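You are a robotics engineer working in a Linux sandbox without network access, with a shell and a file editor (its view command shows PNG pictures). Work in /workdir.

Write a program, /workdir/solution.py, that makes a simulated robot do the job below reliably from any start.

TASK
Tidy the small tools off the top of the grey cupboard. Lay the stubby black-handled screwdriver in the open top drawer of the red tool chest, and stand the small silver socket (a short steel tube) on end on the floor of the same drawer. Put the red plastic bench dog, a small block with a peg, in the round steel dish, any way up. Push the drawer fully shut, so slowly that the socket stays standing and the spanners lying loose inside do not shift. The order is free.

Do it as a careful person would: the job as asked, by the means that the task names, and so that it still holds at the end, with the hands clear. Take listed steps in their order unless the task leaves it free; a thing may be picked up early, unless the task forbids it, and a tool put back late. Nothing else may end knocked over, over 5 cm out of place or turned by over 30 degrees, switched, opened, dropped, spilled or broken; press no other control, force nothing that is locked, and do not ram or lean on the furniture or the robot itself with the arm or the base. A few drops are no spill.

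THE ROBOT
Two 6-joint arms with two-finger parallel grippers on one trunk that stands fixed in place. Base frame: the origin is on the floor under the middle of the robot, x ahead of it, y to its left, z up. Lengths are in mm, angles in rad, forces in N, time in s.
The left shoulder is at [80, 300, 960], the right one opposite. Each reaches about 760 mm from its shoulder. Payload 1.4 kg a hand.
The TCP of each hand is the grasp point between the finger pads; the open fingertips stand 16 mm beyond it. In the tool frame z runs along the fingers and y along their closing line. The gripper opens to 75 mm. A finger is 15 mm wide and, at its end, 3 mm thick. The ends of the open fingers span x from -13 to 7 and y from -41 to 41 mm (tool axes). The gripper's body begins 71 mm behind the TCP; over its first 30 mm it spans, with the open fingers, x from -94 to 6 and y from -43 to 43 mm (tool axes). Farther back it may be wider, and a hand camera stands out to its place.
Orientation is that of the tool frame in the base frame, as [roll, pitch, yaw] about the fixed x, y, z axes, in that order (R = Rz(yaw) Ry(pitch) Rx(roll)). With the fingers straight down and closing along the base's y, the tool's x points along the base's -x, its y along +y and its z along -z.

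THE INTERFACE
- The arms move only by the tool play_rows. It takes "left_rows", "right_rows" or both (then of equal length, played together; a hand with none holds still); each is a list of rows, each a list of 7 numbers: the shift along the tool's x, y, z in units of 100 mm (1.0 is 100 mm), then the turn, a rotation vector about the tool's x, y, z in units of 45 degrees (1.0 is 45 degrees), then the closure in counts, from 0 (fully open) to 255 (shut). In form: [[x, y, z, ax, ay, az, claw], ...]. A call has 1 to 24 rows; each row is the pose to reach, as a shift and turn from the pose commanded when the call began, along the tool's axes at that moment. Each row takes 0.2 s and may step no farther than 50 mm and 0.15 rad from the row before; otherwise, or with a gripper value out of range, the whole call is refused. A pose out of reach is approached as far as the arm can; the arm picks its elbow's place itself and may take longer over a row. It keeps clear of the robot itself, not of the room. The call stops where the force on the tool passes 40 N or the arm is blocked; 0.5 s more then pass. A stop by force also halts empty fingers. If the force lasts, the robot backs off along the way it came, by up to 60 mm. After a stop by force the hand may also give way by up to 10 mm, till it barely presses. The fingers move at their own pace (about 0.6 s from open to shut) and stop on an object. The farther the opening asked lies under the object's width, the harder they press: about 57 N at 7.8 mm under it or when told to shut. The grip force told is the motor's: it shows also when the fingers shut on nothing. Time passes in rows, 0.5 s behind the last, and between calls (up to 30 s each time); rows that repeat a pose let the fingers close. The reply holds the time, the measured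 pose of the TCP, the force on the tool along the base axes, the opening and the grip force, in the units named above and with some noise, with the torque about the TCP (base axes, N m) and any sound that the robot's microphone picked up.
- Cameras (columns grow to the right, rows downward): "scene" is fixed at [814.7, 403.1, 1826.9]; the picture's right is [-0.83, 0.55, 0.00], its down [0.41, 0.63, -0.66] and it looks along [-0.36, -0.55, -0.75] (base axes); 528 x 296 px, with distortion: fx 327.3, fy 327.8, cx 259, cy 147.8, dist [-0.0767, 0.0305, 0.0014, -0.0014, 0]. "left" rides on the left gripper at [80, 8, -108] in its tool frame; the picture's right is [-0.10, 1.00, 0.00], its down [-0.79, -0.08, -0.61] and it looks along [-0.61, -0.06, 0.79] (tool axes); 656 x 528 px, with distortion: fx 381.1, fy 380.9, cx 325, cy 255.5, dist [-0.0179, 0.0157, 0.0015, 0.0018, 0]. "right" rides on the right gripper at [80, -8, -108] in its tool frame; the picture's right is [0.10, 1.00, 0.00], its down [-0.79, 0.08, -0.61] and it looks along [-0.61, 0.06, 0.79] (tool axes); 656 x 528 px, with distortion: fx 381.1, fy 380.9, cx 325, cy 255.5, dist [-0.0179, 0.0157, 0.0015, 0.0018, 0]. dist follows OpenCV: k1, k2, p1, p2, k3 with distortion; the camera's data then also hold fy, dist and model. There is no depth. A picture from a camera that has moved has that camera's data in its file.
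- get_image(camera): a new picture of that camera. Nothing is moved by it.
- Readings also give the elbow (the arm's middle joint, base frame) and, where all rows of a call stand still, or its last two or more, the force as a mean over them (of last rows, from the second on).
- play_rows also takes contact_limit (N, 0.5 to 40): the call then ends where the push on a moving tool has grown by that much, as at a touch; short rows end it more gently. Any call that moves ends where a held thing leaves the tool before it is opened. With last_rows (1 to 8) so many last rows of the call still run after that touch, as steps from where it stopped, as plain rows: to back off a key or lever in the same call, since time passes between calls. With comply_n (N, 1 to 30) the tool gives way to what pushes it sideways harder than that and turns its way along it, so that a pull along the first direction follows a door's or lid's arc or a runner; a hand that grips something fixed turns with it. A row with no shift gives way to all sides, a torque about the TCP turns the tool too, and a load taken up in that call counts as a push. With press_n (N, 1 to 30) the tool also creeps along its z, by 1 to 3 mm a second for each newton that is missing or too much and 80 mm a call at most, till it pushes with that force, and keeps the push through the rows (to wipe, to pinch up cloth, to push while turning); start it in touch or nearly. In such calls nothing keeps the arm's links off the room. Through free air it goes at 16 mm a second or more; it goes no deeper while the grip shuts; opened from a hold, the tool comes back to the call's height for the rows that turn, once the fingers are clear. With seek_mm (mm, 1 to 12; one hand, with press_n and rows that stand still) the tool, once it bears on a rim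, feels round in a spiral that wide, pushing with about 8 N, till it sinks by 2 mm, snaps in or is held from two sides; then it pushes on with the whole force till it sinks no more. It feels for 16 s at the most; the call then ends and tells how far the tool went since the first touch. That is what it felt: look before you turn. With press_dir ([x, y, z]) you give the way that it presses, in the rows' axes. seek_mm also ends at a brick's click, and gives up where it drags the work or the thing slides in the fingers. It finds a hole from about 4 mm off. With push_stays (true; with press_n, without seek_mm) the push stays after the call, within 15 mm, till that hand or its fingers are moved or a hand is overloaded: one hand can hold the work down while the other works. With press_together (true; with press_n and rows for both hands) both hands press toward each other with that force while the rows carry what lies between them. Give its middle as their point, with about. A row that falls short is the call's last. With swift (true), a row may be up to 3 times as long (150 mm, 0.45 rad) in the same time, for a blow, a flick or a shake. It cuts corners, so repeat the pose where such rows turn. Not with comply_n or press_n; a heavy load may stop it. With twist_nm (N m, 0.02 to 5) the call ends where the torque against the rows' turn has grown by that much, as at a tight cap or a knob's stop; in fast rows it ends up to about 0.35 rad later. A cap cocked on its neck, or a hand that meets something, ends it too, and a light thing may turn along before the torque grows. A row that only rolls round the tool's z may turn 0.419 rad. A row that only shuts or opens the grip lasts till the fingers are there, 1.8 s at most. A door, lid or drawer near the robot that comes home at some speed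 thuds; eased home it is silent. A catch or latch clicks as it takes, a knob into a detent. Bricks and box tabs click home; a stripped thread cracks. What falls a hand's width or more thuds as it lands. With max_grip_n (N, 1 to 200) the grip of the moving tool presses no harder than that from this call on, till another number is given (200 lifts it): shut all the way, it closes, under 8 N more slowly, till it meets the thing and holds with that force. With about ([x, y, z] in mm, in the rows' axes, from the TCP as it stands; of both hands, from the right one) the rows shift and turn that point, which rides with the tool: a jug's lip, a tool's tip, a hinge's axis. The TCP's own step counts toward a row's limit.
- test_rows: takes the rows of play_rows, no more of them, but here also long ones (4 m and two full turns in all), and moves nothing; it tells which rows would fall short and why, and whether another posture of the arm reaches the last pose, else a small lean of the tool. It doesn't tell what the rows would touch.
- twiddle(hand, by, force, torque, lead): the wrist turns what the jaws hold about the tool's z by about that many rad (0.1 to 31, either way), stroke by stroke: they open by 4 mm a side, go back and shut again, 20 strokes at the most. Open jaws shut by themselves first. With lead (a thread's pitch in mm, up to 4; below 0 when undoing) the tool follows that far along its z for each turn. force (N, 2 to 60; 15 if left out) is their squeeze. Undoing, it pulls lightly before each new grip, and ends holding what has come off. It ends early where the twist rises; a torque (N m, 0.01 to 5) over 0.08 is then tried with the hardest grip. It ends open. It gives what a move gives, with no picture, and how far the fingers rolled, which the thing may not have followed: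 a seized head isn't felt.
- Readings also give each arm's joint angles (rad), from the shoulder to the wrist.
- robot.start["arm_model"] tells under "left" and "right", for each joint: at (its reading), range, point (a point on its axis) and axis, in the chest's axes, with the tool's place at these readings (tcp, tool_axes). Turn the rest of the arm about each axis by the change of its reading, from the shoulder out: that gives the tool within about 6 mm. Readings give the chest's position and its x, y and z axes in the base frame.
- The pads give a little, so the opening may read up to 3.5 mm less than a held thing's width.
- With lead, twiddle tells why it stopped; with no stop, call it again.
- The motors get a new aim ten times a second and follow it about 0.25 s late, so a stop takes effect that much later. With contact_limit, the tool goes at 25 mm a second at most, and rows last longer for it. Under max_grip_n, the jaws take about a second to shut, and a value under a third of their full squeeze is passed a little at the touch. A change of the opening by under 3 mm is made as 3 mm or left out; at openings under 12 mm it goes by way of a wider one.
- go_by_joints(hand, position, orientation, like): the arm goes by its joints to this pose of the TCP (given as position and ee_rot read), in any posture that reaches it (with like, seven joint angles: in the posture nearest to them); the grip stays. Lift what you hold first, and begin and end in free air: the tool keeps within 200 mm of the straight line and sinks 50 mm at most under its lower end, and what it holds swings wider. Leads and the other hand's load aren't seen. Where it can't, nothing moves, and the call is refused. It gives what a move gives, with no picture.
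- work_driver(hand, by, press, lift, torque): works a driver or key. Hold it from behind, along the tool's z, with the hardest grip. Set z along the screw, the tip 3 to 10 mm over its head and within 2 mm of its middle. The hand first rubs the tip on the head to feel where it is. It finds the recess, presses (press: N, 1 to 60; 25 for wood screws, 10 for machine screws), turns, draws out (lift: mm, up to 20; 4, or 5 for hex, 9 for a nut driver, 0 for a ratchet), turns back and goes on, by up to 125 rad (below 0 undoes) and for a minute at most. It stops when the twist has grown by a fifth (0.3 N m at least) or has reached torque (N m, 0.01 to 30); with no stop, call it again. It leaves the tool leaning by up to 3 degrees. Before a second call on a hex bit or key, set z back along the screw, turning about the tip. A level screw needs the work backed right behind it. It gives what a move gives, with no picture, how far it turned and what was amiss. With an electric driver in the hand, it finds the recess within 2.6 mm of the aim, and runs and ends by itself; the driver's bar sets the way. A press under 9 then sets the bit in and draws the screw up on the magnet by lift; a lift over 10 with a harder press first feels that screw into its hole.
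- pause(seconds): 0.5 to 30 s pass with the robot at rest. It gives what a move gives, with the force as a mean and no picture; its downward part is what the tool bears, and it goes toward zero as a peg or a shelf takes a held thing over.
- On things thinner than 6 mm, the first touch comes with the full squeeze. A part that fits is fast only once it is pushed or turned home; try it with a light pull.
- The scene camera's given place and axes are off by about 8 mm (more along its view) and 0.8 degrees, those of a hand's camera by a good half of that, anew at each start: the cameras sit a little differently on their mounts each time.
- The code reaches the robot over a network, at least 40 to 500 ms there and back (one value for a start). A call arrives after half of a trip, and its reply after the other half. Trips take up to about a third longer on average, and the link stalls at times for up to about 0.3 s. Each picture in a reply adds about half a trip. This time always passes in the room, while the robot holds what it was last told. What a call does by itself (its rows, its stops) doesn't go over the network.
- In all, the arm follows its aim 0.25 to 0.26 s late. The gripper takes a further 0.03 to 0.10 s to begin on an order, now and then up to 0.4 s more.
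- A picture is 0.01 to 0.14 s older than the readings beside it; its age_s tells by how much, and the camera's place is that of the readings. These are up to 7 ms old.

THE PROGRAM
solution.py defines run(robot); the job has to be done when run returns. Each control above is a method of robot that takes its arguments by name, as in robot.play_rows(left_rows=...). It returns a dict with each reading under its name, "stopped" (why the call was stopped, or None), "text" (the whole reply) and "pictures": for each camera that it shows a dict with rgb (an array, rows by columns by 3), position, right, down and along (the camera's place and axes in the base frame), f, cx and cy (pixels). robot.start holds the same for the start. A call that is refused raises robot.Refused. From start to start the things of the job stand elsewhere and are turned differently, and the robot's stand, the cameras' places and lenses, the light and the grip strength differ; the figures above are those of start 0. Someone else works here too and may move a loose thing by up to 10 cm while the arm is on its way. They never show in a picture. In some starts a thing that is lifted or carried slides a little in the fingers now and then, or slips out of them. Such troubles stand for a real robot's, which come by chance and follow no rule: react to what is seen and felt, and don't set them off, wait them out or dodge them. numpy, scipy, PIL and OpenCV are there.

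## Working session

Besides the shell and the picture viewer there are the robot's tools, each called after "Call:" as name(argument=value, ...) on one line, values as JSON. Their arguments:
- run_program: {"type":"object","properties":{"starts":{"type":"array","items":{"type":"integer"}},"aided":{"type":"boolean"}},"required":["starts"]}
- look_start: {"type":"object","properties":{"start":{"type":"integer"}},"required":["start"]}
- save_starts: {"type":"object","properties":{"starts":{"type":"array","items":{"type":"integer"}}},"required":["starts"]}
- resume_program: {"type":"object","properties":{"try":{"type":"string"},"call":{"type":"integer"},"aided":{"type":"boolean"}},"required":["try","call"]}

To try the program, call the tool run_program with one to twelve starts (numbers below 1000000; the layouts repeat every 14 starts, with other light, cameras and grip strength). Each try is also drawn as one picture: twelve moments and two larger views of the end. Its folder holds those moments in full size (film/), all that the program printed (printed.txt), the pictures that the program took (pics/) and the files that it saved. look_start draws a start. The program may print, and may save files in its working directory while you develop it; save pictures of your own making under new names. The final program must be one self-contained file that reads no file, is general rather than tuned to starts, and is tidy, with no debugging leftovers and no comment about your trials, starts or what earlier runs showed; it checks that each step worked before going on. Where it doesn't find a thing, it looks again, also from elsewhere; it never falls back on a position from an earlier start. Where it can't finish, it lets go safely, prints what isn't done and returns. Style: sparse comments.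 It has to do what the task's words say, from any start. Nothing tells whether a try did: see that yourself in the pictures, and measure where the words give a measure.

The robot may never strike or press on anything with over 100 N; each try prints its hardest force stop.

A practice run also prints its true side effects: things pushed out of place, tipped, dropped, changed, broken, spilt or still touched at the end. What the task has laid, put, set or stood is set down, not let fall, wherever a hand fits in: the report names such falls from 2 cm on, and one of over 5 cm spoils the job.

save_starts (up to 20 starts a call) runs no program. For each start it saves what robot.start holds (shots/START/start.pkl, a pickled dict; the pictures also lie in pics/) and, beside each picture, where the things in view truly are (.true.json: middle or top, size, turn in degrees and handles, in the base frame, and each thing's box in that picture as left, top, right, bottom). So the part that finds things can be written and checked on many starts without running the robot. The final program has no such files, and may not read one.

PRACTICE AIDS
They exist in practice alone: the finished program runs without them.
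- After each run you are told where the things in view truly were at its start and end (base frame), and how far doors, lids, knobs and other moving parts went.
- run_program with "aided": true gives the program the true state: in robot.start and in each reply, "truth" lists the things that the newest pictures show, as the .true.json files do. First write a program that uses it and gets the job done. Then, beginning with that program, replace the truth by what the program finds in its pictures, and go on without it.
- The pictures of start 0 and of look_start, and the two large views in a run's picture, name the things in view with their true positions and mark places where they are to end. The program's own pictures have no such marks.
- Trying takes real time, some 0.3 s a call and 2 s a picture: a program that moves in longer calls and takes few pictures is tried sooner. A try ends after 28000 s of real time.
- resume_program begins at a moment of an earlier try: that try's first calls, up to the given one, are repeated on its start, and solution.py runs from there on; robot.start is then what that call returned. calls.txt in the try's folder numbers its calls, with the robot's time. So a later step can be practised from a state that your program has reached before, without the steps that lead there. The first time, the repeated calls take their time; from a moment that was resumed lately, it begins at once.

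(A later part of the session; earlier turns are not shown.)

```bash
cd /workdir && cat src/c_arm.py
```

```text
class Failed(Exception):
    pass


def hand_points(opening, side):
    """Points on the hand in tool axes, each with the margin that it should keep."""
    far, near = along(FINGER[:6], 6), along(FINGER[5:], 6)
    plate = np.concatenate([along(np.array([p, [6, 0, p[2]]]), 14) for p in far[::2]] + [far])
    back = plate + np.outer(np.interp(-plate[:, 2], -FINGER[6:, 2], FINGER[6:, 1]), [0, 1, 0])
    finger = np.r_[plate, back, near * [1, 0, 1], near] + [0, opening / 2, 0]
    body = np.r_[grid(np.linspace(-94, 8, 6), np.linspace(-48, 48, 7), [-58, -100]),
                 lathe([(z, 45) for z in range(-130, -280, -30)], 10) + [-44, 0, 0]]
    camera = np.array([(x, y, z) for x, z in ((30, -112), (52, -112), (74, -104), (88, -104), (100, -121), (84, -136))
                       for y in (-6, 8, 22)]) * [1, 1 if side == 'left' else -1, 1]
    points = np.r_[finger, finger * [1, -1, 1], body, camera]
    return np.c_[points, np.interp(-points[:, 2], [-16, 60], [1, 6])]


def placed(points, p, R):
    return points[..., :3] @ np.swapaxes(R, -1, -2) + p[..., None, :]


class Room:
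    """What the hand has to keep clear of."""

    def __init__(self, calibration, loose, left):
        back, (x, y) = calibration.travel, calibration.x[11:13]
        self.boxes = np.array([
            [(TOP_X[0], TOP_Y[0], 0), (1000, TOP_Y[1], TOP_Z)],
            [(CHEST_X, CHEST_Y[0], 0), (1000, CHEST_Y[1], CHEST_Z)],
            [(x - 200, y - 400, 0), (x + 140, y + 400, 890)],  # the robot's trunk and shoulder
            [(*calibration.base[:2] - 70, 0), (*calibration.base[:2] + 70, 1010)],
            [(HANDLE_X - back, DRAWER_Y[0], 0), (CHEST_X, DRAWER_Y[1] + 16, FLOOR_Z)],
            [(INSIDE_X - back, DRAWER_Y[1], 0), (CHEST_X, DRAWER_Y[1] + 16, WALL_Z)],
            [(HANDLE_X - back, DRAWER_Y[0], 0), (INSIDE_X - back, DRAWER_Y[1] + 18, FRONT_Z)],
            [(545, left, 0), (1000, 400, 1050)],  # tall things beside and behind the dish
            [(765, -40, 0), (1000, 400, 1125)]], float)
        self.loose = [cKDTree(points) for points in loose if len(points)]

    def clearance(self, points, p, R):
        """By how much the hand's points keep more than their margins, in each pose."""
        world = placed(points, p, R)
        least = np.full(world.shape[:-1], 40.)
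        for low, high in self.boxes:
            out = np.maximum(low - world, world - high)
            least = np.minimum(least, np.linalg.norm(out.clip(0), axis=-1) + out.max(-1).clip(None, 0))
        for tree in self.loose:
            near = ((world > tree.mins - 30) & (world < tree.maxes + 30)).all(-1)
            least[near] = np.minimum(least[near], tree.query(world[near], distance_upper_bound=40)[0] - 5)
        return (least - points[:, 3]).min(-1)


class Arm:
    STIFFNESS = 1000 * np.array([80, 80, 80, 10, 10, 10])  # N mm / rad

    def __init__(self, robot, side):
        self.robot, self.side, self.reply = robot, side, robot.start
        self.kin = Kinematics(robot.start, side)
        self.cal = Calibration(self.kin)
        self.aim, self.claw, self.aim_known = self.q, 0, False

    def read(self, name):
        return np.array(self.reply[f'{self.side}_{name}'])

    @property
    def q(self):
        return self.read('joint angles')[Kinematics.JOINTS]

    @property
    def opening(self):
        return float(self.read('opening'))

    def pose(self):
        return self.cal.pose(self.q)[:2]

    def picture(self):
        picture = self.robot.get_image(camera=self.side)['pictures'][self.side]
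        tool = Rotation.from_euler('xyz', self.read('ee_rot')).as_matrix()
        return View(picture, self.q, self.opening, self.read('position'), tool)

    def play(self, postures):
        """One call; tells whether it ran to its end."""
        (p0, R0), (p, R) = self.kin.forward(self.aim)[:2], self.kin.forward(postures)[:2]
        turns = Rotation.from_matrix(R0.T @ R).as_rotvec() / (np.pi / 4)
        rows = np.c_[(p - p0) @ R0 / 100, turns, np.full(len(p), self.claw)]
        self.reply = self.robot.play_rows(**{self.side + '_rows': rows.tolist()})
        ended = not self.reply['stopped'] and 'out of reach' not in self.reply['text']
        if not ended: note('STOP', self.reply['stopped'], [l[:250] for l in self.reply['text'].split('\n') if not l.startswith(('left', 'right_', 'right j', 'chest', 'time'))])  #dev
        self.aim, self.aim_known = (postures[-1], self.aim_known) if ended else (self.q, False)
        return ended

    def follow(self, postures, speed=160.):
        """Moves along a path in joint space, easing in and out, at this peak speed (mm/s)."""
        path = along(np.vstack([self.aim, postures]).clip(self.kin.low - .02, self.kin.high + .02), .005)
        path[0] = self.aim
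        p, R = self.kin.forward(path)[:2]
        turns = Rotation.from_matrix(np.swapaxes(R[:-1], 1, 2) @ R[1:]).magnitude()
        rows = np.maximum(np.linalg.norm(np.diff(p, axis=0), axis=1) / (.2 * speed), turns / .12)
        rows = np.r_[0, np.cumsum(np.maximum(rows, np.abs(np.diff(path, axis=0)).max(1) / .12) + 1e-9)]
        calls = int(rows[-1] / 14) + 1
        count = int(rows[-1] / calls * np.pi / 2) + 1
        eased = np.r_[.5 - .5 * np.cos(np.linspace(0, np.pi, count + 1)[1:]), 1]
        for call in range(calls):
            at = (call + eased) / calls * rows[-1]
            if not self.play(np.stack([np.interp(at, rows, joint) for joint in path.T], 1)):
                return False
        return True

    def reset_aim(self):
        """After a stop the commanded pose is not known; in free air this sets it anew."""
        if not self.aim_known:
            p, R = self.kin.forward(self.aim)[:2]
            angles = Rotation.from_matrix(R).as_euler('xyz')
            self.reply = self.robot.go_by_joints(hand=self.side, position=p.tolist(), orientation=angles.tolist(),
                                                 like=self.read('joint angles').tolist())
            self.aim_known = not self.reply['stopped']

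    def grip(self, opening):
        self.claw = round(255 * (1 - np.clip(opening / 75, 0, 1)))
        self.play(np.tile(self.aim, (4, 1)))

    def shift_to(self, p, R, speed=60., lever=200.):
        """A straight move by as much as the measured pose lacks, which takes out the joints' lag."""
        p0, R0 = self.pose()
        part = np.linspace(0, 1, int(np.linalg.norm(p - p0) / 15) + 2)[1:, None]
        turns = R0 @ turn(part * Rotation.from_matrix(R0.T @ R).as_rotvec())
        q = self.cal.joints(p0 + part * (p - p0), turns, start=self.q, lever=lever)[0]
        return self.follow(q + (self.aim - self.q).clip(-.06, .06), speed)

    def settle(self, p, R, tolerance=1.2, tries=3):
        for _ in range(tries):
            now, turned = self.pose()
            if np.linalg.norm(p - now) < tolerance and Rotation.from_matrix(turned.T @ R).magnitude() < .02:
                break
            if not self.shift_to(p, R, 40):
                return False
        return True

    def give(self, q, direction):
        """How far the joints (rad) and the fingertips (mm) yield for each newton that they push with."""
        p, R, points, axes = self.cal.pose(q)
        levers = np.cross(axes, (p + R @ TIP)[..., None, :] - points) @ direction
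        return levers / self.STIFFNESS, (levers ** 2 / self.STIFFNESS).sum(-1)

    def rise(self, q, height):
        """Postures from q straight up to this height; the tool leans where the wrist needs it."""
        path, (p, R) = [q], self.cal.pose(q)[:2]
        for z in np.arange(height, p[2] + 5, -30)[::-1]:
            path.append(self.cal.joints(np.r_[p[:2], z], R, start=path[-1], lever=40.)[0])
        return path

    def travel(self, goal, points, room):
        """Goes to a posture by the lowest path that keeps clear."""
        if not self.aim_known:
            self.follow(self.rise(self.aim, 1010), 80)
            self.reset_aim()
        best = -np.inf, None
        for height in (0, 950, 975, 1000, 1025, 1050, 1080):
            path = np.array(self.rise(self.aim, height) + self.rise(goal, height)[::-1])
            p, R = self.cal.pose(along(path, .02))[:2]
            clearance = room.clearance(points, p, R)
            way = np.r_[0, np.cumsum(np.linalg.norm(np.diff(p, axis=0), axis=1))]
            wanted = np.minimum(clearance[0] + (way - 60).clip(0) / 5, clearance[-1] + (way[-1] - way - 60).clip(0) / 5)
            spare = (clearance - np.minimum(wanted - 1, 18)).min()
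            best = max(best, (spare, path), key=lambda pair: pair[0])
            if spare >= 0:
                break
        note('travel', height, round(best[0], 1))  #dev
        return self.follow(best[1])

    def choose(self, p, R, cost, points, room, backs=(0,), count=1):
        """The cheapest poses that are in reach and clear, also when drawn back along the tool by these amounts."""
        span = np.linalg.norm(p + R @ WRIST - self.cal.base - 45 * UP, axis=1)
        order = [i for i in np.argsort(cost) if np.isfinite(cost[i]) and 200 < span[i] < 640]
        found = []
        for first in range(0, len(order), 600):
            k = np.array(order[first:first + 600])
            if len(found) >= count and cost[k[0]] > found[count - 1][0]:
                break
            extra = np.zeros(len(k))
            for back in backs[::-1]:
                at = p[k] - back * R[k, :, 2]
                q, good = self.cal.joints(at, R[k])
                k, q, at, extra = k[good], q[good], at[good], extra[good]
                clearance = room.clearance(points, at, R[k])
                limit = np.minimum(q - self.kin.low, self.kin.high - q).min(1)
                extra = np.maximum(extra, (5 - clearance).clip(0) ** 2 / 16 + 8 * (.12 - limit).clip(0))
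                k, q, extra = k[clearance > -3], q[clearance > -3], extra[clearance > -3]
                if not len(k):
                    break
            found += [(cost[i] + e + abs(posture[4] - np.pi / 2), i, posture) for i, e, posture in zip(k, extra, q)]
            found.sort(key=lambda item: item[0])
        return found[:count]
```

```bash
cd /workdir && cat src/d_task.py
```

```text
X_AXIS, Y_AXIS = np.eye(3)[:2]
HOVER = 45.
SURVEY = [(-15, 320, 1075, 18, 0), (5, 345, 1100, 23, 0), (28, 360, 1130, 29, 0), (-42, 300, 1055, 13, 0),
          (-55, 230, 1060, 25, -30)]
SURVEY_MORE = [(-25, 290, 1045, 11, -25), (-62, 280, 1030, 6, 25), (-5, 400, 1110, 30, 20), (15, 300, 1080, 18, -20)]


def grip_sites(thing):
    """Where to grip: point, axis, whether to close across it (else along), width, most skew, most tilt, cost."""
    if thing.kind is SOCKET:
        return [((0, 0, z), UP, True, 18, 1, 0, 0) for z in ((8,), (-5, 5))[thing.rest]]
    if thing.kind is SCREWDRIVER:
        return [((0, 0, 1), UP, True, 35, 31, 30, 0), ((0, 0, 50), UP, True, 5.6, 1, 60, 4)]
    return ([((x, 0, z), Y_AXIS, False, 27, 40, 30, abs(x) / 12 + z / 8) for x in (-16, -9, 0, 9, 16) for z in (0, 5)]
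            + [((0, y, z), X_AXIS, False, 43, 22, 15, .7 + abs(y) / 8 + z / 8) for y in (-7, 0, 7) for z in (0, 5)]
            + [((0, 0, -22), UP, True, 18.6, 1, 15, 2), ((0, 0, -11), UP, False, 41, 20, 15, 2)] * (thing.rest > 0))


class Grasp:
    def __init__(self, thing, p, R, width, gap, cost):
        self.thing, self.p, self.R, self.width, self.gap, self.cost = thing, p, R, width, gap, cost

    def following(self, thing):
        """The same grasp on the same thing, found a little elsewhere."""
        yaw = yaw_turn(thing.yaw - self.thing.yaw)
        return Grasp(thing, thing.p + yaw @ (self.p - self.thing.p), yaw @ self.R, self.width, self.gap, self.cost)

    def held_points(self):
        points = (self.thing.points()[::3] - self.p) @ self.R
        return np.c_[points, np.zeros(len(points))]


class Job:
    def __init__(self, robot):
        self.arm = Arm(robot, 'right')
        self.cal = self.arm.cal
        self.known, self.floor, self.held = {}, None, None

    # Looking

    def hand(self, opening=None):
        points = hand_points(self.arm.opening if opening is None else opening, self.arm.side)
        return np.r_[points, self.held.held_points()] if self.held else points

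    def room(self, without=None):
        loose = [thing.points() for kind, thing in self.known.items() if kind is not without]
        left = self.known[DISH].p[1] + 110 if DISH in self.known else 120
        return Room(self.cal, loose + ([self.floor.points] if self.floor else []), left)

    def look(self):
        view = self.arm.picture()
        self.cal.register(view)
        seen(view, self.cal)  #dev
        return view

    def survey_views(self, poses):
        arm, views = self.arm, []
        for azimuth, radius, z, lean, roll in poses:
            p = np.r_[arm.kin.points[0, :2], z] + radius * yaw_turn(azimuth)[:, 0]
            arm.follow([arm.kin.inverse(p, tool_turn(azimuth, lean, roll), 0)[0]], 220)
            arm.reset_aim()
            views.append(arm.picture())
        return views

    def survey(self):
        self.arm.follow(self.arm.rise(self.arm.aim, 1020))
        views = self.survey_views(SURVEY)
        if not self.cal.locate(views):
            views += self.survey_views(SURVEY_MORE)
            if not self.cal.locate(views):
                raise Failed('the furniture was not recognised')
        note('located', np.hstack(self.cal.quality), self.cal.x)  #dev
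        for view in views: seen(view, self.cal)  #dev
        self.lens = views[0].mount_p, views[0].mount_R @ unit(np.array([0, -.36, 1]))
        self.map_floor(views[3:])
        for kind in (DISH, DOG, SCREWDRIVER, SOCKET):
            self.find(kind, views[:3], self.cells(kind, top_only=True), [0])

    def look_at(self, target, distance=300., side=0.):
        """Takes a picture of a place from as steeply above as the arm allows; side turns the viewpoint."""
        toward = np.degrees(np.arctan2(*(target - self.cal.base)[1::-1]))
        swing, lean, roll, far = grid([-30, -15, 0, 15, 30], range(-8, 56, 4), [-25, 0, 25], [0, 40, 80, 140]).T
        R = tool_turn(toward + swing, lean, roll)
        p = target - (R @ (self.lens[0] + np.outer(distance + far, self.lens[1]))[..., None])[..., 0]
        cost = np.abs(swing - side) / 15 + np.abs(lean - 8) / 15 + np.abs(roll) / 25 + far / 80
        points = self.hand() + [0, 0, 0, 15]
        for _, _, q in self.arm.choose(p, R, cost, points, self.room()):
            self.arm.travel(q, self.hand(), self.room())
        return self.look()

    def map_floor(self, views=()):
        middle = (INSIDE_X - self.cal.travel + CHEST_X) / 2 + 20
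        self.floor_views = [*views] + [self.look_at(np.array([middle, DRAWER_Y[1] - y, FLOOR_Z]), 330) for y in (170, 60)]
        self.floor = Floor(self.floor_views, self.cal.travel)
        seen_floor(self.floor)  #dev

    def cells(self, kind, top_only=False):
        """Points on everything that a thing may rest on."""
        cells = cells_in((TOP_X[0], 860), (TOP_Y[0], 280), TOP_Z)
        if kind is not DISH and DISH in self.known:
            dish = self.known[DISH].p * [1, 1, 0]
            cells = cells[np.linalg.norm((cells - dish)[:, :2], axis=1) > 62]
            if not top_only:
                cells = np.r_[cells, cells_in((-55, 55), (-55, 55), TOP_Z + DISH_FLOOR) + dish]
        if kind is DISH or top_only:
            return cells
        return np.r_[cells, cells_in((INSIDE_X - self.cal.travel, CHEST_X + 20), NEAR_HALF, FLOOR_Z)]

    def cells_near(self, kind, p, radius):
        cells = self.cells(kind)
        return cells[np.linalg.norm((cells - p)[:, :2], axis=1) < radius + 22]

    def find(self, kind, views, cells, rests=None):
        for other in self.known.values():
            if other.kind not in (kind, DISH):
                cells = cells[np.linalg.norm((cells - other.p)[:, :2], axis=1) > 15]
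        thing = search(views, kind, cells, rests)
        found(kind, thing, views)  #dev
        if thing and thing.score > kind.enough:
            self.known[kind] = thing
            return thing

    def hunt(self, kind, near=None):
        """Looks for a thing, first where it was and then everywhere."""
        self.known.pop(kind, None)
        if near is not None:
            views = []
            for side in (0, 30):
                views.append(self.look_at(near, 300, side))
                if self.find(kind, views, self.cells_near(kind, near, 130)):
                    return self.known[kind]
        middle = (INSIDE_X - self.cal.travel + CHEST_X) / 2 + 20
        places = [*grid([600], [-270, -120, 30, 170], [TOP_Z]), *grid([middle], [-520, -660], [FLOOR_Z]),
                  *grid([740], [-250, -50], [TOP_Z])]
        for place in sorted(places, key=lambda p: np.linalg.norm(p - (self.arm.pose()[0] if near is None else near))):
            views = [self.look_at(place, 320, side) for side in (-15, 15)]
            if self.find(kind, views, self.cells_near(kind, place, 140)):
                return self.known[kind]
        raise Failed(f'the {kind.name} was not found')

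    # Planning

    def grasps(self, thing):
        """Ways to grip a thing, the best first."""
        heading, tilt, lean = grid(range(0, 360, 15), np.arange(-60, 61, 7.5), range(-36, 73, 3)).T
        turns = yaw_turn(thing.yaw + heading) @ turn(np.outer(np.radians(tilt), X_AXIS)) @ tool_turn(0, lean)
        room, grasps = self.room(thing.kind), []
        sites = grip_sites(thing)
        best_lean, span = (52, 8) if thing.kind is SOCKET and thing.rest else (15, 30)
        for width in {site[3] for site in sites}:
            p, R, cost = [], [], []
            for point, axis, across, _, most_skew, most_tilt, extra in (s for s in sites if s[3] == width):
                skew = np.degrees(np.arccos(np.abs(turns[:, :, 1] @ thing.R @ axis).clip(0, 1)))
                skew = 90 - skew if across else skew
                k = (skew < most_skew + np.abs(tilt) / 8) & (np.abs(tilt) <= most_tilt)
                awkward = (skew[k] / 16) ** 2 + (tilt[k] / (most_tilt + 1)) ** 2 * 2 + ((lean[k] - best_lean) / span) ** 2
                for depth in (0, 4, 8, 11):
                    p.append(thing.p + thing.R @ point - depth * turns[k, :, 2])
                    R.append(turns[k])
                    cost.append(extra + awkward + (depth / 8) ** 2)
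            p, R, cost = map(np.concatenate, (p, R, cost))
            for gap, extra in ((min(74, width + 30), 0), (width + 14, .7)):
                chosen = self.arm.choose(p, R, cost + extra, hand_points(gap, self.arm.side), room, (0, HOVER), 40)
                grasps += [Grasp(thing, p[i], R[i], width, gap, total) for total, i, _ in chosen]
        return sorted(grasps, key=lambda grasp: grasp.cost)

    def destination(self, grasp):
        """Where to set a thing down: the cost, the tool's pose there and the thing as it will lie."""
        thing, kind = grasp.thing, grasp.thing.kind
        if kind is DOG:
            spots = grid(*[range(-32, 33, 8)] * 2, [0]) + np.r_[self.known[DISH].p[:2], TOP_Z + DISH_FLOOR]
            rest, tips = thing.rest, {0: 0, -12: .5, 12: .5, -24: 1.5, 24: 1.5}
        else:
            spots = grid(np.arange(INSIDE_X - self.cal.travel + 30, CHEST_X - 20, 12), np.arange(*NEAR_HALF, 12), [FLOOR_Z])
            rest, tips = 0, {sign * (90 - less): less / 4 for sign in (-1, 1) for less in (0, 6, 12)} if thing.rest else {0: 0}
        i, j = grid(range(len(spots)), range(36)).astype(int).T
        others = [cKDTree(other.points()) for other in self.known.values() if other.kind not in (kind, DISH)]
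        p, R, cost = [], [], []
        for tip, extra in tips.items():
            turns = yaw_turn(np.arange(36) * 10.) @ turn(np.radians(tip) * unit(grasp.R[:, 1] * [1, 1, 0]))
            shape = (thing.points() - thing.p) @ np.swapaxes(turns, 1, 2)
            footprint = shape[j, ::5] + spots[i, None] - shape[..., 2].min() * UP
            if kind is DOG:
                room = 61 - np.linalg.norm(footprint[..., :2] - self.known[DISH].p[:2], axis=2).max(1)
            else:
                room = np.minimum(self.floor.room_at(footprint), CHEST_X - footprint[..., 0]).min(1)
            for tree in others:
                k = room > 5
                room[k] = np.minimum(room[k], tree.query(footprint[k], distance_upper_bound=60)[0].min(1) - 8)
            rolling = np.sin(np.radians(thing.yaw + 10. * j)) ** 2 / 2 * (kind is SCREWDRIVER)
            cost.append(np.where(room > 5, ((36 - room).clip(0) / 12) ** 2 + extra + rolling, np.inf))
            p.append(spots[i] + (turns @ (grasp.p - thing.p))[j] - shape[..., 2].min() * UP)
            R.append((turns @ grasp.R)[j])
        p, R, cost = map(np.concatenate, (p, R, cost))
        for total, k, _ in self.arm.choose(p, R, cost, hand_points(grasp.width + 14, self.arm.side), self.room(kind), (0, 20)):
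            spot, yaw = spots[i[k % len(i)]], thing.yaw + 10. * j[k % len(i)]
            note('destination', round(total, 2), spot, round(yaw), list(tips)[k // len(i)], R[k][2])  #dev
            return total, p[k], R[k], resting(kind, spot, yaw, rest)
        return np.inf, None, None, None

    def plan(self, thing):
        """The best grasp from which the thing can also be set down."""
        tried, best = [], (np.inf, None)
        for grasp in self.grasps(thing):
            if len(tried) == 8 or grasp.cost + 1 > best[0]:
                break
            if all(np.linalg.norm(grasp.R[2] - slope) > .1 for slope in tried):
                best = min(best, (grasp.cost + self.destination(grasp)[0], grasp), key=lambda pair: pair[0])
                tried.append(grasp.R[2])
        if not best[1]:
            raise Failed(f'the {thing.kind.name} is out of reach')
        grasp = best[1]; note('grasp', thing.kind.name, round(grasp.cost, 2), grasp.width, grasp.gap, grasp.R[2], (thing.p - grasp.p) @ grasp.R)  #dev
        return best[1]

    # Handling

    def check(self, thing):
        """Looks whether a thing is still there; returns it as seen now."""
        view = self.look()
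        now = refine([view], thing)
        found(thing.kind, now, [view])  #dev
        if now.score < thing.kind.enough + .1:
            now = self.find(thing.kind, [view], self.cells_near(thing.kind, thing.p, 30))
        if now:
            self.known[thing.kind] = now
        return now

    def pick(self, thing):
        """Grips and lifts a thing; returns False if it is no longer where it was seen."""
        arm, kind = self.arm, thing.kind
        grasp = self.plan(thing)
        hover = grasp.p - HOVER * grasp.R[:, 2]
        arm.travel(self.cal.joints(hover, grasp.R)[0], self.hand(), self.room())
        for back in (HOVER, 0, 0):
            if not back:
                arm.grip(grasp.gap)
                if not (arm.shift_to(grasp.p - 10 * grasp.R[:, 2], grasp.R) and arm.settle(grasp.p, grasp.R)):
                    break
            now = self.check(grasp.thing)
            if not now or now.rest != thing.rest or np.linalg.norm(now.p - thing.p) > 20 or abs(now.yaw - thing.yaw) > 20:
                break
            grasp = grasp.following(now)
            miss = np.abs((grasp.p - arm.pose()[0]) @ grasp.R)
            note('miss', (grasp.p - arm.pose()[0]) @ grasp.R)  #dev
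            if back:
                arm.shift_to(grasp.p - 32 * grasp.R[:, 2], grasp.R)
            elif (miss < [4, 2, 4]).all() or (arm.settle(grasp.p, grasp.R) and miss.max() < 6):
                p, R = arm.pose()
                arm.grip(0)
                self.held = Grasp(now, p, R, grasp.width, grasp.gap, 0)
                del self.known[kind]
                note('gripped', arm.opening)  #dev
                arm.shift_to(p + 30 * UP, R, lever=40.)
                note('lifted', arm.opening)  #dev
                return True
        self.withdraw()
        return False

    def holding(self):
        width = self.held.width
        return .6 * width - 2.5 < self.arm.opening < width + 20

    def withdraw(self, back=HOVER):
        p, R = self.arm.pose()
        self.arm.shift_to(p - back * R[:, 2], R, lever=40.)
        self.arm.grip(75)

    def set_down(self, p, R):
        """Lowers the held thing until the hand stops sinking, and lets go; tells whether it was still held."""
        arm = self.arm
        arm.shift_to(p + 18 * UP, R)
        arm.shift_to(p + 8 * UP, R, 40)
        stalled, aims = 0, []
        while self.holding() and stalled < 4 and arm.pose()[0][2] > p[2] - 14:
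            now, turned = arm.pose()
            aims.append(arm.aim)
            if not arm.shift_to(now - 3 * UP, turned, 20):
                break
            sunk = now[2] - arm.pose()[0][2]
            stalled = stalled + 3 - sunk if sunk < 1.5 else 0
            note('down', (arm.pose()[0] - p).round(1), arm.read('force'))  #dev
        if stalled >= 4:
            arm.follow([aims[-2]], 20)
        self.look()  #dev
        if not self.holding():
            return False
        self.let_go()
        return True

    def place(self):
        """Carries the held thing to its place and sets it down; returns it, or None if it was lost on the way."""
        arm, grasp = self.arm, self.held
        sure = grasp.thing.kind is not DOG
        for _ in range(4):
            _, p, R, thing = self.destination(grasp)
            if not thing:
                raise Failed(f'there is no place for the {grasp.thing.kind.name}')
            self.look()  #dev
            arm.travel(arm.rise(self.cal.joints(p, R)[0], p[2] + 35)[-1], self.hand(), self.room())
            self.look()  #dev
            note('arrived', arm.opening)  #dev
            if not self.holding():
                return None
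            dish = self.known.get(DISH)
            if sure or (self.check(dish) and np.linalg.norm((self.known[DISH].p - dish.p)[:2]) < 8):
                return thing if self.set_down(p, R) else None
            sure = np.linalg.norm((self.hunt(DISH, dish.p).p - dish.p)[:2]) < 15
        raise Failed('the dish does not stay in its place')

    def let_go(self):
        arm = self.arm
        arm.grip(arm.opening + 16)
        self.held = None
        p, R = arm.pose()
        arm.shift_to(p - 20 * R[:, 2], R, 40)
        arm.follow(arm.rise(arm.aim, p[2] + 60), 80)
        arm.grip(75)

    def is_done(self, thing):
        if thing.kind is DOG:
            return np.linalg.norm((thing.p - self.known[DISH].p)[:2]) < 58
        return thing.ground == FLOOR_Z and thing.rest == 0

    def tidy(self, kind):
        for _ in range(7):
            thing = self.known.get(kind) or self.hunt(kind)
            if self.is_done(thing):
                return
            if kind is DOG and DISH not in self.known:
                self.hunt(DISH)
            if not self.pick(thing):
                self.hunt(kind, thing.p)
                continue
            put = self.place() if self.holding() else None
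            if not put:
                self.held = None
                self.arm.grip(75)
                self.hunt(kind, self.arm.pose()[0])
                continue
            self.known[kind] = put
            views = [self.look_at(put.p, 220)]
            if not self.find(kind, views, self.cells_near(kind, put.p, 30)):
                if kind is SCREWDRIVER: self.known[kind] = put; continue
                self.hunt(kind, put.p)
        raise Failed(f'the {kind.name} did not get to its place')

    def pushing_pose(self, leans, backs):
        """The stiffest pose with the fingertips at the shut drawer's handle that is also in reach so far back."""
        arm, room = self.arm, self.room()
        azimuth, lean, y = grid(range(-40, 21, 10), leans, range(-490, -720, -20)).T
        R = tool_turn(azimuth, lean, 90)
        p = [HANDLE_X, 0, HANDLE_Z] + np.outer(y, Y_AXIS) - R @ TIP
        room.boxes, room.loose, cost = room.boxes[:4], [], 0
        for back in backs:
            q, good = self.cal.joints(p - back * X_AXIS, R)
            cost += np.where(good & (room.clearance(self.hand(), p - back * X_AXIS, R) > 8), arm.give(q, X_AXIS)[1], np.inf)
            cost += 30 * (.3 - np.minimum(q - arm.kin.low, arm.kin.high - q).min(1)).clip(0)
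        k = cost.argmin()
        note('pose', round(cost[k], 1), azimuth[k], lean[k], p[k], self.cal.travel, q[k])  #dev
        if not np.isfinite(cost[k]):
            raise Failed('the drawer is out of reach')
        return p[k], R[k]

    def face_handle(self, home, R):
        start = home - (self.cal.travel + 18) * X_AXIS
        self.arm.travel(self.arm.rise(self.cal.joints(start, R)[0], start[2] + 25)[-1], self.hand(), self.room())
        self.arm.shift_to(start, R)
        self.arm.settle(start, R, 2.5)

    def push(self, home, R, until):
        """Pushes in slow steps, allowing for the arm's give, till so much is left or the drawer stands still."""
        arm, cal = self.arm, self.cal
        force, most, left, clicked = 0., 32., home[0] - arm.pose()[0][0], False
        for _ in range(70):
            step = np.clip(left - max(until - 3, 28), 3, 30)
            q = cal.joints(home - (left - step) * X_AXIS, R, start=arm.q)[0]
            bend, give = arm.give(q, X_AXIS)
            if not arm.follow([q + force * bend], 6 + step):
                break
            before, left = left, home[0] - arm.pose()[0][0]
            force += (step - before + left) / give
            if not clicked and 'click' in str(arm.reply.get('heard')):
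                clicked, most = True, 12.
            note('push', (arm.pose()[0] - home).round(1), arm.read('force'), round(force, 1))  #dev
            if left < until or force > most or arm.read('force')[0] < -32:
                break
        arm.follow([arm.q], 30)
        cal.x[14] = cal.prior[14] = 0. if clicked and left < 15 else max(left, 0.)

    def leave_handle(self, R):
        arm = self.arm
        arm.follow([self.cal.joints(arm.pose()[0] - 40 * X_AXIS, R, start=arm.q)[0]], 60)
        arm.grip(75)

    def shut_drawer(self):
        """Pushes with the fingertips, but holds the handle for the last part, where the catch would snatch the drawer."""
        arm, cal = self.arm, self.cal
        for _ in range(3):
            if cal.travel > 90:
                arm.grip(0)
                home, R = self.pushing_pose(range(50, 81, 10), (60, cal.travel + 20))
                self.face_handle(home, R)
                self.push(home, R, 65)
                self.leave_handle(R)
            if cal.travel <= 90:
                home, R = self.pushing_pose((80, 85), (-16, -16, cal.travel + 30))
                self.face_handle(home, R)
                home = home + 16 * R[:, 2] + 2 * UP
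                arm.shift_to(home - cal.travel * X_AXIS, R, 40)
                arm.settle(home - cal.travel * X_AXIS, R, 2.5)
                arm.grip(0)
                note('handle', arm.opening)  #dev
                self.push(home, R, -20)
                arm.grip(60)
                self.leave_handle(R)
            if cal.travel < 3:
                arm.follow(arm.rise(arm.aim, 1020))
                return
        raise Failed('the drawer is not fully shut')


def run(robot):
    job = Job(robot)
    try:
        job.survey()
        for kind in (SCREWDRIVER, DOG, SOCKET):
            job.tidy(kind)
        job.shut_drawer()
    except Failed as reason:
        print('Not done:', reason)
```

```bash
cd /workdir && cat dev/hook.py dev/build.sh dev/ed.py dev/off2.py dev/lg.py dev/thenreopen.py dev/t10.py; ls runs; ls runs/015_start6 | head -30
```

```text
import pickle, time, traceback
np.set_printoptions(suppress=True, linewidth=220, precision=2)
DEV = dict(log=[], n=0, t=0, truth={}, t0=time.time())
TRUE = {'socket': 'thirteen millimetre socket', 'screwdriver': 'stubby screwdriver', 'bench dog': 'bench dog', 'dish': 'steel parts dish'}
def note(*a):
    print(f"[{DEV['n']} {DEV['t']:.0f}s cpu{time.process_time():.0f}]", *a, file=open('notes.txt', 'a'))
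def _show(v): return np.ascontiguousarray(np.uint8((v.rgb[..., ::-1] / 255) ** .7 * 255))
def _dots(im, uv, col, r=12):
    for w in uv[np.isfinite(uv).all(-1)]:
        if np.abs(w).max() < 3000: cv2.circle(im, np.int32(w * 16), r, col, -1, cv2.LINE_AA, 4)
def seen(v, cal):
    v.n = getattr(v, 'n', DEV['n'])
    d = dict(v.__dict__); d['rgb'] = d['grey'] = d['clear'] = None; d['cache'] = {}
    DEV['log'].append(dict(tag='view', view=d, cal={k: x for k, x in cal.__dict__.items() if k != 'kin'}))
def seen_floor(F):
    cv2.imwrite(f"floor{DEV['n']}.jpg", np.uint8(F.room.clip(0, 50) * 5))
def found(kind, th, views):
    s = ''
    if th is not None:
        T = DEV['truth']; t = T.get(TRUE[kind.name])
        if t and 'o' in DEV:
            p = np.array(t['centre']) - DEV['o']
            c = th.p + th.R @ {'screwdriver': [0, 0, 25.5], 'bench dog': [0, 0, -11]}.get(kind.name, [0, 0, 0])
            s = f"err {(c - p).round(1)} tilt {t.get('tilt')}"
        v = views[-1]; im = _show(v); o = outline(v, th)
        if o: _dots(im, v.pixels(o[0]), (0, 255, 0), 10)
        cv2.imwrite(f"found{DEV['n']:03d}_{kind.name[:4]}.jpg", im)
    note('found', kind.name, *([] if th is None else [f'{th.score:.2f}', th.p.round(1), f'yaw {th.yaw:.0f} rest {th.rest}', s]))
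class Spy:
    def __init__(s, robot):
        s.robot, s.start, s.Refused = robot, robot.start, robot.Refused; s.keep('start', {}, robot.start)
    def keep(s, name, kw, r):
        d = dict(r); d['pictures'] = {k: {a: b for a, b in v.items() if a != 'rgb'} for k, v in d.get('pictures', {}).items()}
        DEV['log'].append(dict(d, tag=name, kw=kw, n=DEV['n'])); DEV['t'] = r.get('time', DEV['t'])
        for t in r.get('truth', []):
            DEV['truth'][t['name']] = t
            if t['name'] == 'top tool chest drawer' and 'o' not in DEV: h = t['handles'][0]; DEV['o'] = np.array([h[0] - 206, h[1] + 750, 0.])
        for line in r.get('text', '').split('\n'):
            if name != 'start' and any(w in line.lower() for w in ('sound', 'thud', 'click', 'left the', 'slip', 'heard')): note('TEXT', line[:200])
    def __getattr__(s, name):
        def call(**kw):
            r = getattr(s.robot, name)(**kw); DEV['n'] += 1; s.keep(name, kw, r); return r
        return call
_picture = Arm.picture
def _pic(self):
    v = _picture(self); v.n = DEV['n']; return v
Arm.picture = _pic
_run = run
def run(robot):
    try: _run(Spy(robot))
    except Exception: print(traceback.format_exc()[-900:])
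    finally: note('end'); pickle.dump(DEV['log'], open('log.pkl', 'wb'))
cd /workdir
if [ "$1" = final ]; then cat src/[a-d]_*.py | grep -v '#dev$' > solution.py; else cat src/[a-d]_*.py dev/hook.py $1 > solution.py; fi
python3 -m py_compile solution.py
class Ed:
    def __init__(s,f): s.f='/workdir/src/'+f; s.s=open(s.f).read()
    def __enter__(s): return s
    def __exit__(s,e,*a):
        if not e: open(s.f,'w').write(s.s)
    def rep(s,a,b):
        assert s.s.count(a)==1,(s.s.count(a),a); s.s=s.s.replace(a,b)
    def between(s,a,b,new):
        i=s.s.index(a); j=s.s.index(b,i) if b else len(s.s); s.s=s.s[:i]+new+s.s[j:]
import sys,pickle,glob,time,json
sys.path.insert(0,'/workdir/dev')
from mont import mont
for _f in sorted(glob.glob('/workdir/src/[a-c]_*.py')): exec(compile(open(_f).read(),_f,'exec'))
np.set_printoptions(suppress=True,linewidth=200,precision=1)
TRUE={SOCKET:'thirteen millimetre socket',SCREWDRIVER:'stubby screwdriver',DOG:'bench dog',DISH:'steel parts dish'}
class Run:
    def __init__(s,name):
        s.name=name; s.L=L=pickle.load(open(f'/workdir/runs/{name}/log.pkl','rb'))
        files=sorted(glob.glob(f'/workdir/runs/{name}/pics/*_right.png'))[1:]
        s.im=[d for d in L if d['tag']=='get_image' and 'right' in d['pictures']]
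        s.file={d['n']:f for d,f in zip(s.im,files)}; s.reply={d['n']:d for d in L if 'n' in d}
        s.raw={d['view']['n']:d for d in L if d['tag']=='view'}; s.T={}; T={}
        for d in L:
            for t in d.get('truth',[]): T[t['name']]=t
            if 'n' in d: s.T[d['n']]=dict(T)
        if s.T[0]: h=s.T[0]['top tool chest drawer']['handles'][0]; s.o=np.array([h[0]-206,h[1]+750,0.])
        s.kin=Kinematics(L[0],'right')
    def cal(s,n):
        c=Calibration(s.kin); c.__dict__.update(s.raw[n]['cal']); return c
    def view(s,n):
        v=View.__new__(View); v.__dict__=dict(s.raw[n]['view']); v.cache={}
        v.rgb=cv2.undistort(cv2.imread(s.file[n])[...,::-1].copy(),v.K,np.array(s.reply[n]['pictures']['right']['dist'],float)).astype('f4'); v.grey=v.rgb.mean(2)
        v.mask_hand(s.raw[n]['cal']['shift']); return v
    def true(s,n,kind):
        t=s.T[n][TRUE[kind]]; p=np.array(t['centre'])-s.o
        if kind is SCREWDRIVER: p=p-25.5*yaw_turn(t['yaw'])[:,0]
        if kind is DOG: p[2]+=11
        return Thing(kind,p,t['yaw'] if kind.rests[0][1] else 0)
def show(v,gamma=.6): return np.ascontiguousarray(np.uint8((v.rgb[...,::-1]/255)**gamma*255))
def dots(im,uv,col=(0,255,0),r=12):
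    for w in uv[np.isfinite(uv).all(-1)]:
        if np.abs(w).max()<3000: cv2.circle(im,np.int32(w*16),r,col,-1,cv2.LINE_AA,4)
def crop(v,p,half,things=(),size=200):
    uv=v.project(p); s=size/2/(half*381/np.linalg.norm(p-v.p))
    A=np.array([[s,0,size/2-s*uv[0]],[0,s,size/2-s*uv[1]]]); im=cv2.warpAffine(show(v),A,(size,size),flags=cv2.INTER_CUBIC)
    for t,col in zip(things,((0,255,0),(255,0,255),(0,255,255))):
        o=outline(v,t)
        if o: dots(im,v.pixels(o[0])@A[:,:2].T+A[:,2],col,10)
    return im
import pickle,sys,numpy as np
np.set_printoptions(suppress=True,linewidth=200,precision=3)
def load(run): return pickle.load(open(f'/workdir/runs/{run}/log.pkl','rb'))
from scipy.spatial.transform import Rotation
def cmds(L):
    p=R=None
    for d in L:
        if d['tag']=='go_by_joints': p=np.array(d['kw']['position']); R=Rotation.from_euler('xyz',d['kw']['orientation']).as_matrix()
        elif d['tag']=='play_rows' and p is not None:
            r=np.array(d['kw']['right_rows'][-1]); p=p+R@r[:3]*100; R=R@Rotation.from_rotvec(r[3:6]*np.pi/4).as_matrix()
            M=Rotation.from_euler('xyz',d['right_ee_rot']).as_matrix()
            yield d,p,np.degrees(Rotation.from_matrix(R@M.T).as_rotvec())
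MODEL = {'left': {'at': [0.00524, 0.46757, 0.0, 1.62857, 1.0479, 1.57987, -0.00367], 'range': [[-2.58309, 3.01942], [-1.53589, 2.05949], [0.0, 0.0], [0.03491, 3.05433], [-1.53589, 1.53589], [0.03491, 3.10669], [-2.05949, 2.05949]], 'point': [[60.0, 300.0, -40.9], [80.0, 299.9, 0.0], [80.0, 299.9, 0.0], [199.0, 299.3, 235.7], [441.0, 298.0, 164.7], [480.4, 297.8, 90.6], [440.8, 298.3, 55.4]], 'axis': [[0.0, 0.0, -1.0], [0.0052, 1.0, 0.0], [0.0, 0.0, 0.0], [0.0052, 1.0, 0.0], [0.0052, 1.0, 0.0], [1.0, -0.0052, -0.0024], [0.0023, -0.0091, 1.0]], 'slides': [False, False, False, False, False, False, False], 'tcp': [396.5, 299.9, -75.5], 'tool_axes': [[-1.0, 0.0088, 0.0024], [0.0088, 0.9999, 0.0091], [-0.0023, 0.0091, -1.0]]}, 'right': {'at': [0.00436, 0.13963, 0.0, 2.06577, 0.93654, 1.56399, -0.00419], 'range': [[-2.58309, 3.01942], [-1.53589, 2.05949], [0.0, 0.0], [0.03491, 3.05433], [-1.53589, 1.53589], [0.03491, 3.10669], [-2.05949, 2.05949]], 'point': [[60.0, -300.0, -40.9], [80.0, -299.9, 0.0], [80.0, -299.9, 0.0], [116.8, -299.7, 261.4], [349.6, -298.7, 164.5], [389.1, -298.6, 90.4], [349.6, -298.5, 55.2]], 'axis': [[0.0, 0.0, 1.0], [-0.0044, 1.0, 0.0], [0.0, 0.0, 0.0], [-0.0044, 1.0, 0.0], [-0.0044, 1.0, 0.0], [-1.0, -0.0044, 0.0005], [-0.0006, 0.0069, -1.0]], 'slides': [False, False, False, False, False, False, False], 'tcp': [305.5, -298.0, -75.8], 'tool_axes': [[-1.0, -0.0086, 0.0005], [-0.0086, 0.9999, 0.0069], [-0.0006, 0.0069, -1.0]]}}
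def reopen(robot):
    arm = Arm(robot, 'right'); cal = arm.cal; arm.reply = robot.pause(seconds=.5); arm.aim = arm.q
    T = robot.get_image(camera='scene')['truth']
    h = np.array([t for t in T if t['name'] == 'top tool chest drawer'][0]['handles'][0][:3], float)
    arm.follow(arm.rise(arm.aim, 1030)); arm.reset_aim()
    R = tool_turn(-10, 80, 90); p = np.array([h[0] + 2, -590, 915.])
    q = cal.joints(p - [70, 0, 0], R)[0]
    arm.follow(arm.rise(q, 1030)[::-1]); arm.settle(p - [70, 0, 0], R); arm.shift_to(p, R); arm.settle(p, R, 3, 1); arm.grip(0)
    print('reopen grip', arm.opening, end=' ')
    force, x = 0, arm.pose()[0][0]; x0 = x
    for _ in range(60):
        step = 2.5 if x0 - x < 25 else 30
        q = cal.joints(np.r_[x - step, p[1:]], R, start=arm.q)[0]; bend, give = arm.give(q, -np.eye(3)[0])
        if not arm.follow([q + force * bend], 8 if step < 5 else 35): break
        b, x = x, arm.pose()[0][0]; force = max(0, force + (step - b + x) / give)
        if x0 - x > 200 or force > 35: break
    arm.follow([arm.q]); arm.grip(75); arm.shift_to(arm.pose()[0] - [28, 0, 0], R); arm.follow(arm.rise(arm.aim, 1060))
    arm.follow([cal.joints(np.array([300, -520, 1060.]), tool_turn(-40, 13))[0]])
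    for t in robot.get_image(camera='right')['truth']:
        if t['name'].startswith(('thirteen', 'stubby', 'ten ')): print(t['name'][:8], t['centre'], t.get('yaw'), t.get('tilt'), end='; ')

_run2 = run
def run(robot):
    _run2(robot)
    a = {t['name']: t for t in DEV['truth'].values()}
    reopen(robot)
import sys,time,glob,pickle
sys.path.insert(0,'/workdir/dev'); import cam as _cam
exec(open('/workdir/solution.py').read())
def note(*a): print(*a)
L=_cam.load('006_start15')
class Rb: start=L[0]
job=Job(Rb); job.cal.x[14]=250
class Fl:
    points=np.zeros((0,3))
    def room_at(s,p): return np.minimum(np.minimum(p[...,0]-258,-450-p[...,1]),p[...,1]+686).clip(0)
job.floor=Fl(); job.known[DISH]=Thing(DISH,np.array([610,60,921.]))
for th in (Thing(SOCKET,np.array([540,-200,914.])),Thing(SCREWDRIVER,np.array([650,-200,917.8]),100),Thing(SCREWDRIVER,np.array([720,-200,917.8]),100),Thing(SCREWDRIVER,np.array([650,-200,917.8]),10),Thing(DOG,np.array([756,-67,931.5]),-156),Thing(DOG,np.array([704,-25,912.6]),30,1)):
    t=time.time()
    try: job.plan(th)
    except Failed as e: print(e)
    print(round(time.time()-t,1))
002_start6
003_start0
003_start12
003_start3
003_start6
004_start13
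005_start13
006_start15
006_start16
006_start18
006_start19
006_start21
006_start22
006_start23
006_start24
007_start0
008_start0
009_start0
010_start6
011_start6
012_start6
013_start6
014_start6
015_start18
015_start22
015_start6
calls.txt
film
film.png
floor16.jpg
found016_benc.jpg
found016_dish.jpg
found016_scre.jpg
found016_sock.jpg
found019_scre.jpg
found026_scre.jpg
found035_scre.jpg
found045_scre.jpg
found047_scre.jpg
found054_scre.jpg
found063_scre.jpg
found067_scre.jpg
found069_scre.jpg
found076_scre.jpg
found085_scre.jpg
found092_scre.jpg
found094_scre.jpg
found101_scre.jpg
found120_scre.jpg
found124_scre.jpg
found128_scre.jpg
found132_scre.jpg
found137_scre.jpg
found142_scre.jpg
found146_scre.jpg
found150_scre.jpg
```

View /workdir/start0/pics/000_scene.png

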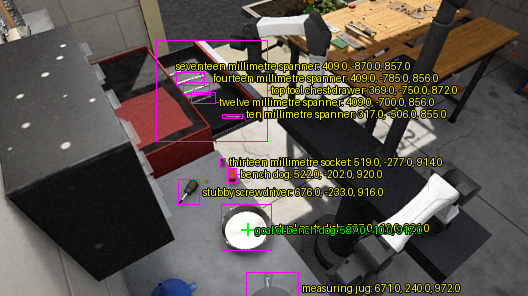

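```bash
cd /workdir && cut -c1-200 runs/015_start6/notes.txt | head -70
```

```text
[12 17s cpu4] located [  0.32 129.82 232.03 526.03] [ -0.14  -0.24  -0.28  -1.09   0.07   0.87   0.59  -0.16  -0.07  -0.    -0.5   -3.73 -49.05  -0.2  248.95]
[12 17s cpu4] travel 0 16.0
[14 23s cpu4] travel 0 16.0
[16 26s cpu7] found dish 0.47 [653.8  19.7 923.7] yaw 0 rest 0 err [-5.2 -5.3  2.7] tilt 0
[16 26s cpu7] found bench dog 0.63 [ 752.6 -118.8  932.3] yaw 23 rest 0 err [-3.5 -1.8  1.3] tilt 0
[16 26s cpu15] found screwdriver 0.65 [ 640.3 -238.8  916.6] yaw 82 rest 0 err [-2.2 -0.7 -2.3] tilt 0
[16 26s cpu17] found socket 0.66 [ 581.1 -197.7  914. ] yaw 0 rest 0 err [-0.9 -0.7  0. ] tilt 0
[16 26s cpu26] destination 1.08 [ 396.54 -612.    852.  ] 322 0 [-0.66 -0.13 -0.74]
[16 26s cpu26] grasp screwdriver 5.0 35 65 [-0.66 -0.13 -0.74] [ 0.66 -0.27 10.3 ]
[16 26s cpu26] travel 975 1.0
[19 54s cpu26] found screwdriver 0.54 [ 646.8 -233.3  919.1] yaw 84 rest 0 err [3.4 4.9 0.2] tilt 0
[19 54s cpu26] miss [-10.61  -4.44  48.05]
[26 65s cpu26] found screwdriver 0.48 [ 643.7 -231.7  917.7] yaw 84 rest 0 err [ 0.3  6.5 -1.2] tilt 0
[26 65s cpu26] miss [ -3.69 -13.17   7.2 ]
[35 75s cpu26] found screwdriver 0.49 [ 643.7 -231.2  919.3] yaw 84 rest 0 err [0.3 7.  0.5] tilt 0
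[35 75s cpu26] miss [-1.21 -1.56  4.65]
[39 80s cpu26] gripped 34.6
[40 83s cpu26] TEXT stopped in row 7 (right hand): the held thing left the tool; the commanded pose is now the measured one
[40 83s cpu26] STOP stopped in row 7 (right hand): the held thing left the tool; the commanded pose is now the measured one ['stopped in row 7 (right hand): the held thing left the tool; the commanded
[40 83s cpu26] lifted 0.0
[43 88s cpu27] travel 0 16.0
[45 92s cpu27] found screwdriver 0.56 [ 636.8 -239.   917.2] yaw 69 rest 0 err [-2.1 -1.3 -1.7] tilt 22
[45 92s cpu34] destination 1.14 [ 384.59 -612.    852.  ] 319 0 [-0.67  0.   -0.74]
[45 92s cpu34] grasp screwdriver 3.66 35 65 [-0.67  0.   -0.74] [ 0.64 -0.26  3.27]
[45 92s cpu35] travel 0 1.0
[47 103s cpu35] found screwdriver 0.55 [ 642.1 -236.6  914.4] yaw 71 rest 0 err [ 2.3  1.4 -4.4] tilt 22
[47 103s cpu35] miss [ 2.72 -5.96 53.71]
[54 112s cpu35] found screwdriver 0.22 [ 638.7 -225.6  918.3] yaw 79 rest 0 err [-4.5 13.3 -0.6] tilt 22
[54 112s cpu35] found screwdriver 0.52 [ 642.2 -228.1  920.7] yaw 50 rest 0 err [10.4  5.4  1.9] tilt 22
[54 112s cpu35] miss [-5.08  8.61  4.56]
[63 125s cpu36] found screwdriver 0.23 [ 638.2 -236.9  916.9] yaw 52 rest 0 err [ 6.7 -4.9 -2. ] tilt 20
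[63 125s cpu36] found screwdriver 0.33 [ 634.2 -244.   917.2] yaw 32 rest 0 err [  8.7 -18.6  -1.7] tilt 20
[65 130s cpu36] travel 0 1.0
[67 132s cpu37] found screwdriver 0.57 [ 634.6 -236.6  916.5] yaw 63 rest 0 err [-1.9 -1.  -2.3] tilt 22
[67 132s cpu43] destination 1.07 [ 396.58 -612.    852.  ] 323 0 [-0.63  0.   -0.78]
[67 132s cpu43] grasp screwdriver 2.8 35 65 [-0.63  0.   -0.78] [ 0.67 -0.26  3.31]
[67 132s cpu43] travel 0 1.0
[69 142s cpu43] found screwdriver 0.55 [ 640.1 -234.5  915.1] yaw 65 rest 0 err [ 2.8  1.4 -3.8] tilt 22
[69 142s cpu43] miss [ 0.09 -5.64 53.68]
[76 152s cpu44] found screwdriver 0.49 [ 635.9 -226.3  918.2] yaw 59 rest 0 err [ 0.9  8.4 -0.7] tilt 22
[76 152s cpu44] miss [-4.44 10.55  6.04]
[85 163s cpu44] found screwdriver 0.32 [ 639.4 -232.1  914.9] yaw 53 rest 0 err [ 6.6  1.1 -3.9] tilt 22
[85 163s cpu44] found screwdriver 0.41 [ 637.8 -233.7  913.7] yaw 63 rest 0 err [ 1.3  1.9 -5.1] tilt 22
[85 163s cpu44] miss [  4.89 -10.71  -1.17]
[90 172s cpu44] travel 0 1.0
[92 175s cpu45] found screwdriver 0.58 [ 633.8 -236.8  916.5] yaw 62 rest 0 err [-2.3 -1.4 -2.3] tilt 22
[92 175s cpu52] destination 1.18 [ 396.51 -612.    852.  ] 322 0 [-0.63  0.   -0.78]
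[92 175s cpu52] grasp screwdriver 2.79 35 65 [-0.63  0.   -0.78] [ 0.67 -0.26  3.31]
[92 175s cpu52] travel 0 1.0
[94 185s cpu52] found screwdriver 0.57 [ 639.8 -233.3  914.8] yaw 63 rest 0 err [ 3.3  2.3 -4.1] tilt 22
[94 185s cpu52] miss [-1.77 -4.68 54.33]
[101 194s cpu52] found screwdriver 0.52 [ 637.  -227.4  917.2] yaw 66 rest 0 err [-0.6  8.7 -1.6] tilt 22
[101 194s cpu52] miss [-0.89  5.93  3.66]
[105 200s cpu52] gripped 37.2
[106 202s cpu52] lifted 37.2
[106 202s cpu53] destination 0.71 [ 396.53 -612.    852.  ] 326 0 [-0.63 -0.01 -0.78]
[107 202s cpu53] travel 1025 1.0
[108 206s cpu53] TEXT stopped in row 13 (right hand): the held thing left the tool; the commanded pose is now the measured one
[108 206s cpu53] STOP stopped in row 13 (right hand): the held thing left the tool; the commanded pose is now the measured one ['stopped in row 13 (right hand): the held thing left the tool; the comma
[109 206s cpu53] arrived 0.0
[110 208s cpu53] TEXT heard: thud, thud
[112 210s cpu54] travel 0 16.0
[114 213s cpu54] found screwdriver
[114 213s cpu54] travel 0 16.0
[116 216s cpu54] found screwdriver
[116 216s cpu54] travel 0 16.0
[118 220s cpu54] travel 0 16.0
[120 223s cpu55] found screwdriver 0.15 [ 521.  -342.4  917.9] yaw 0 rest 0 err [ 233.3 -116.4  906.1] tilt 166
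[120 223s cpu55] travel 0 16.0
[122 227s cpu55] travel 0 16.0
```

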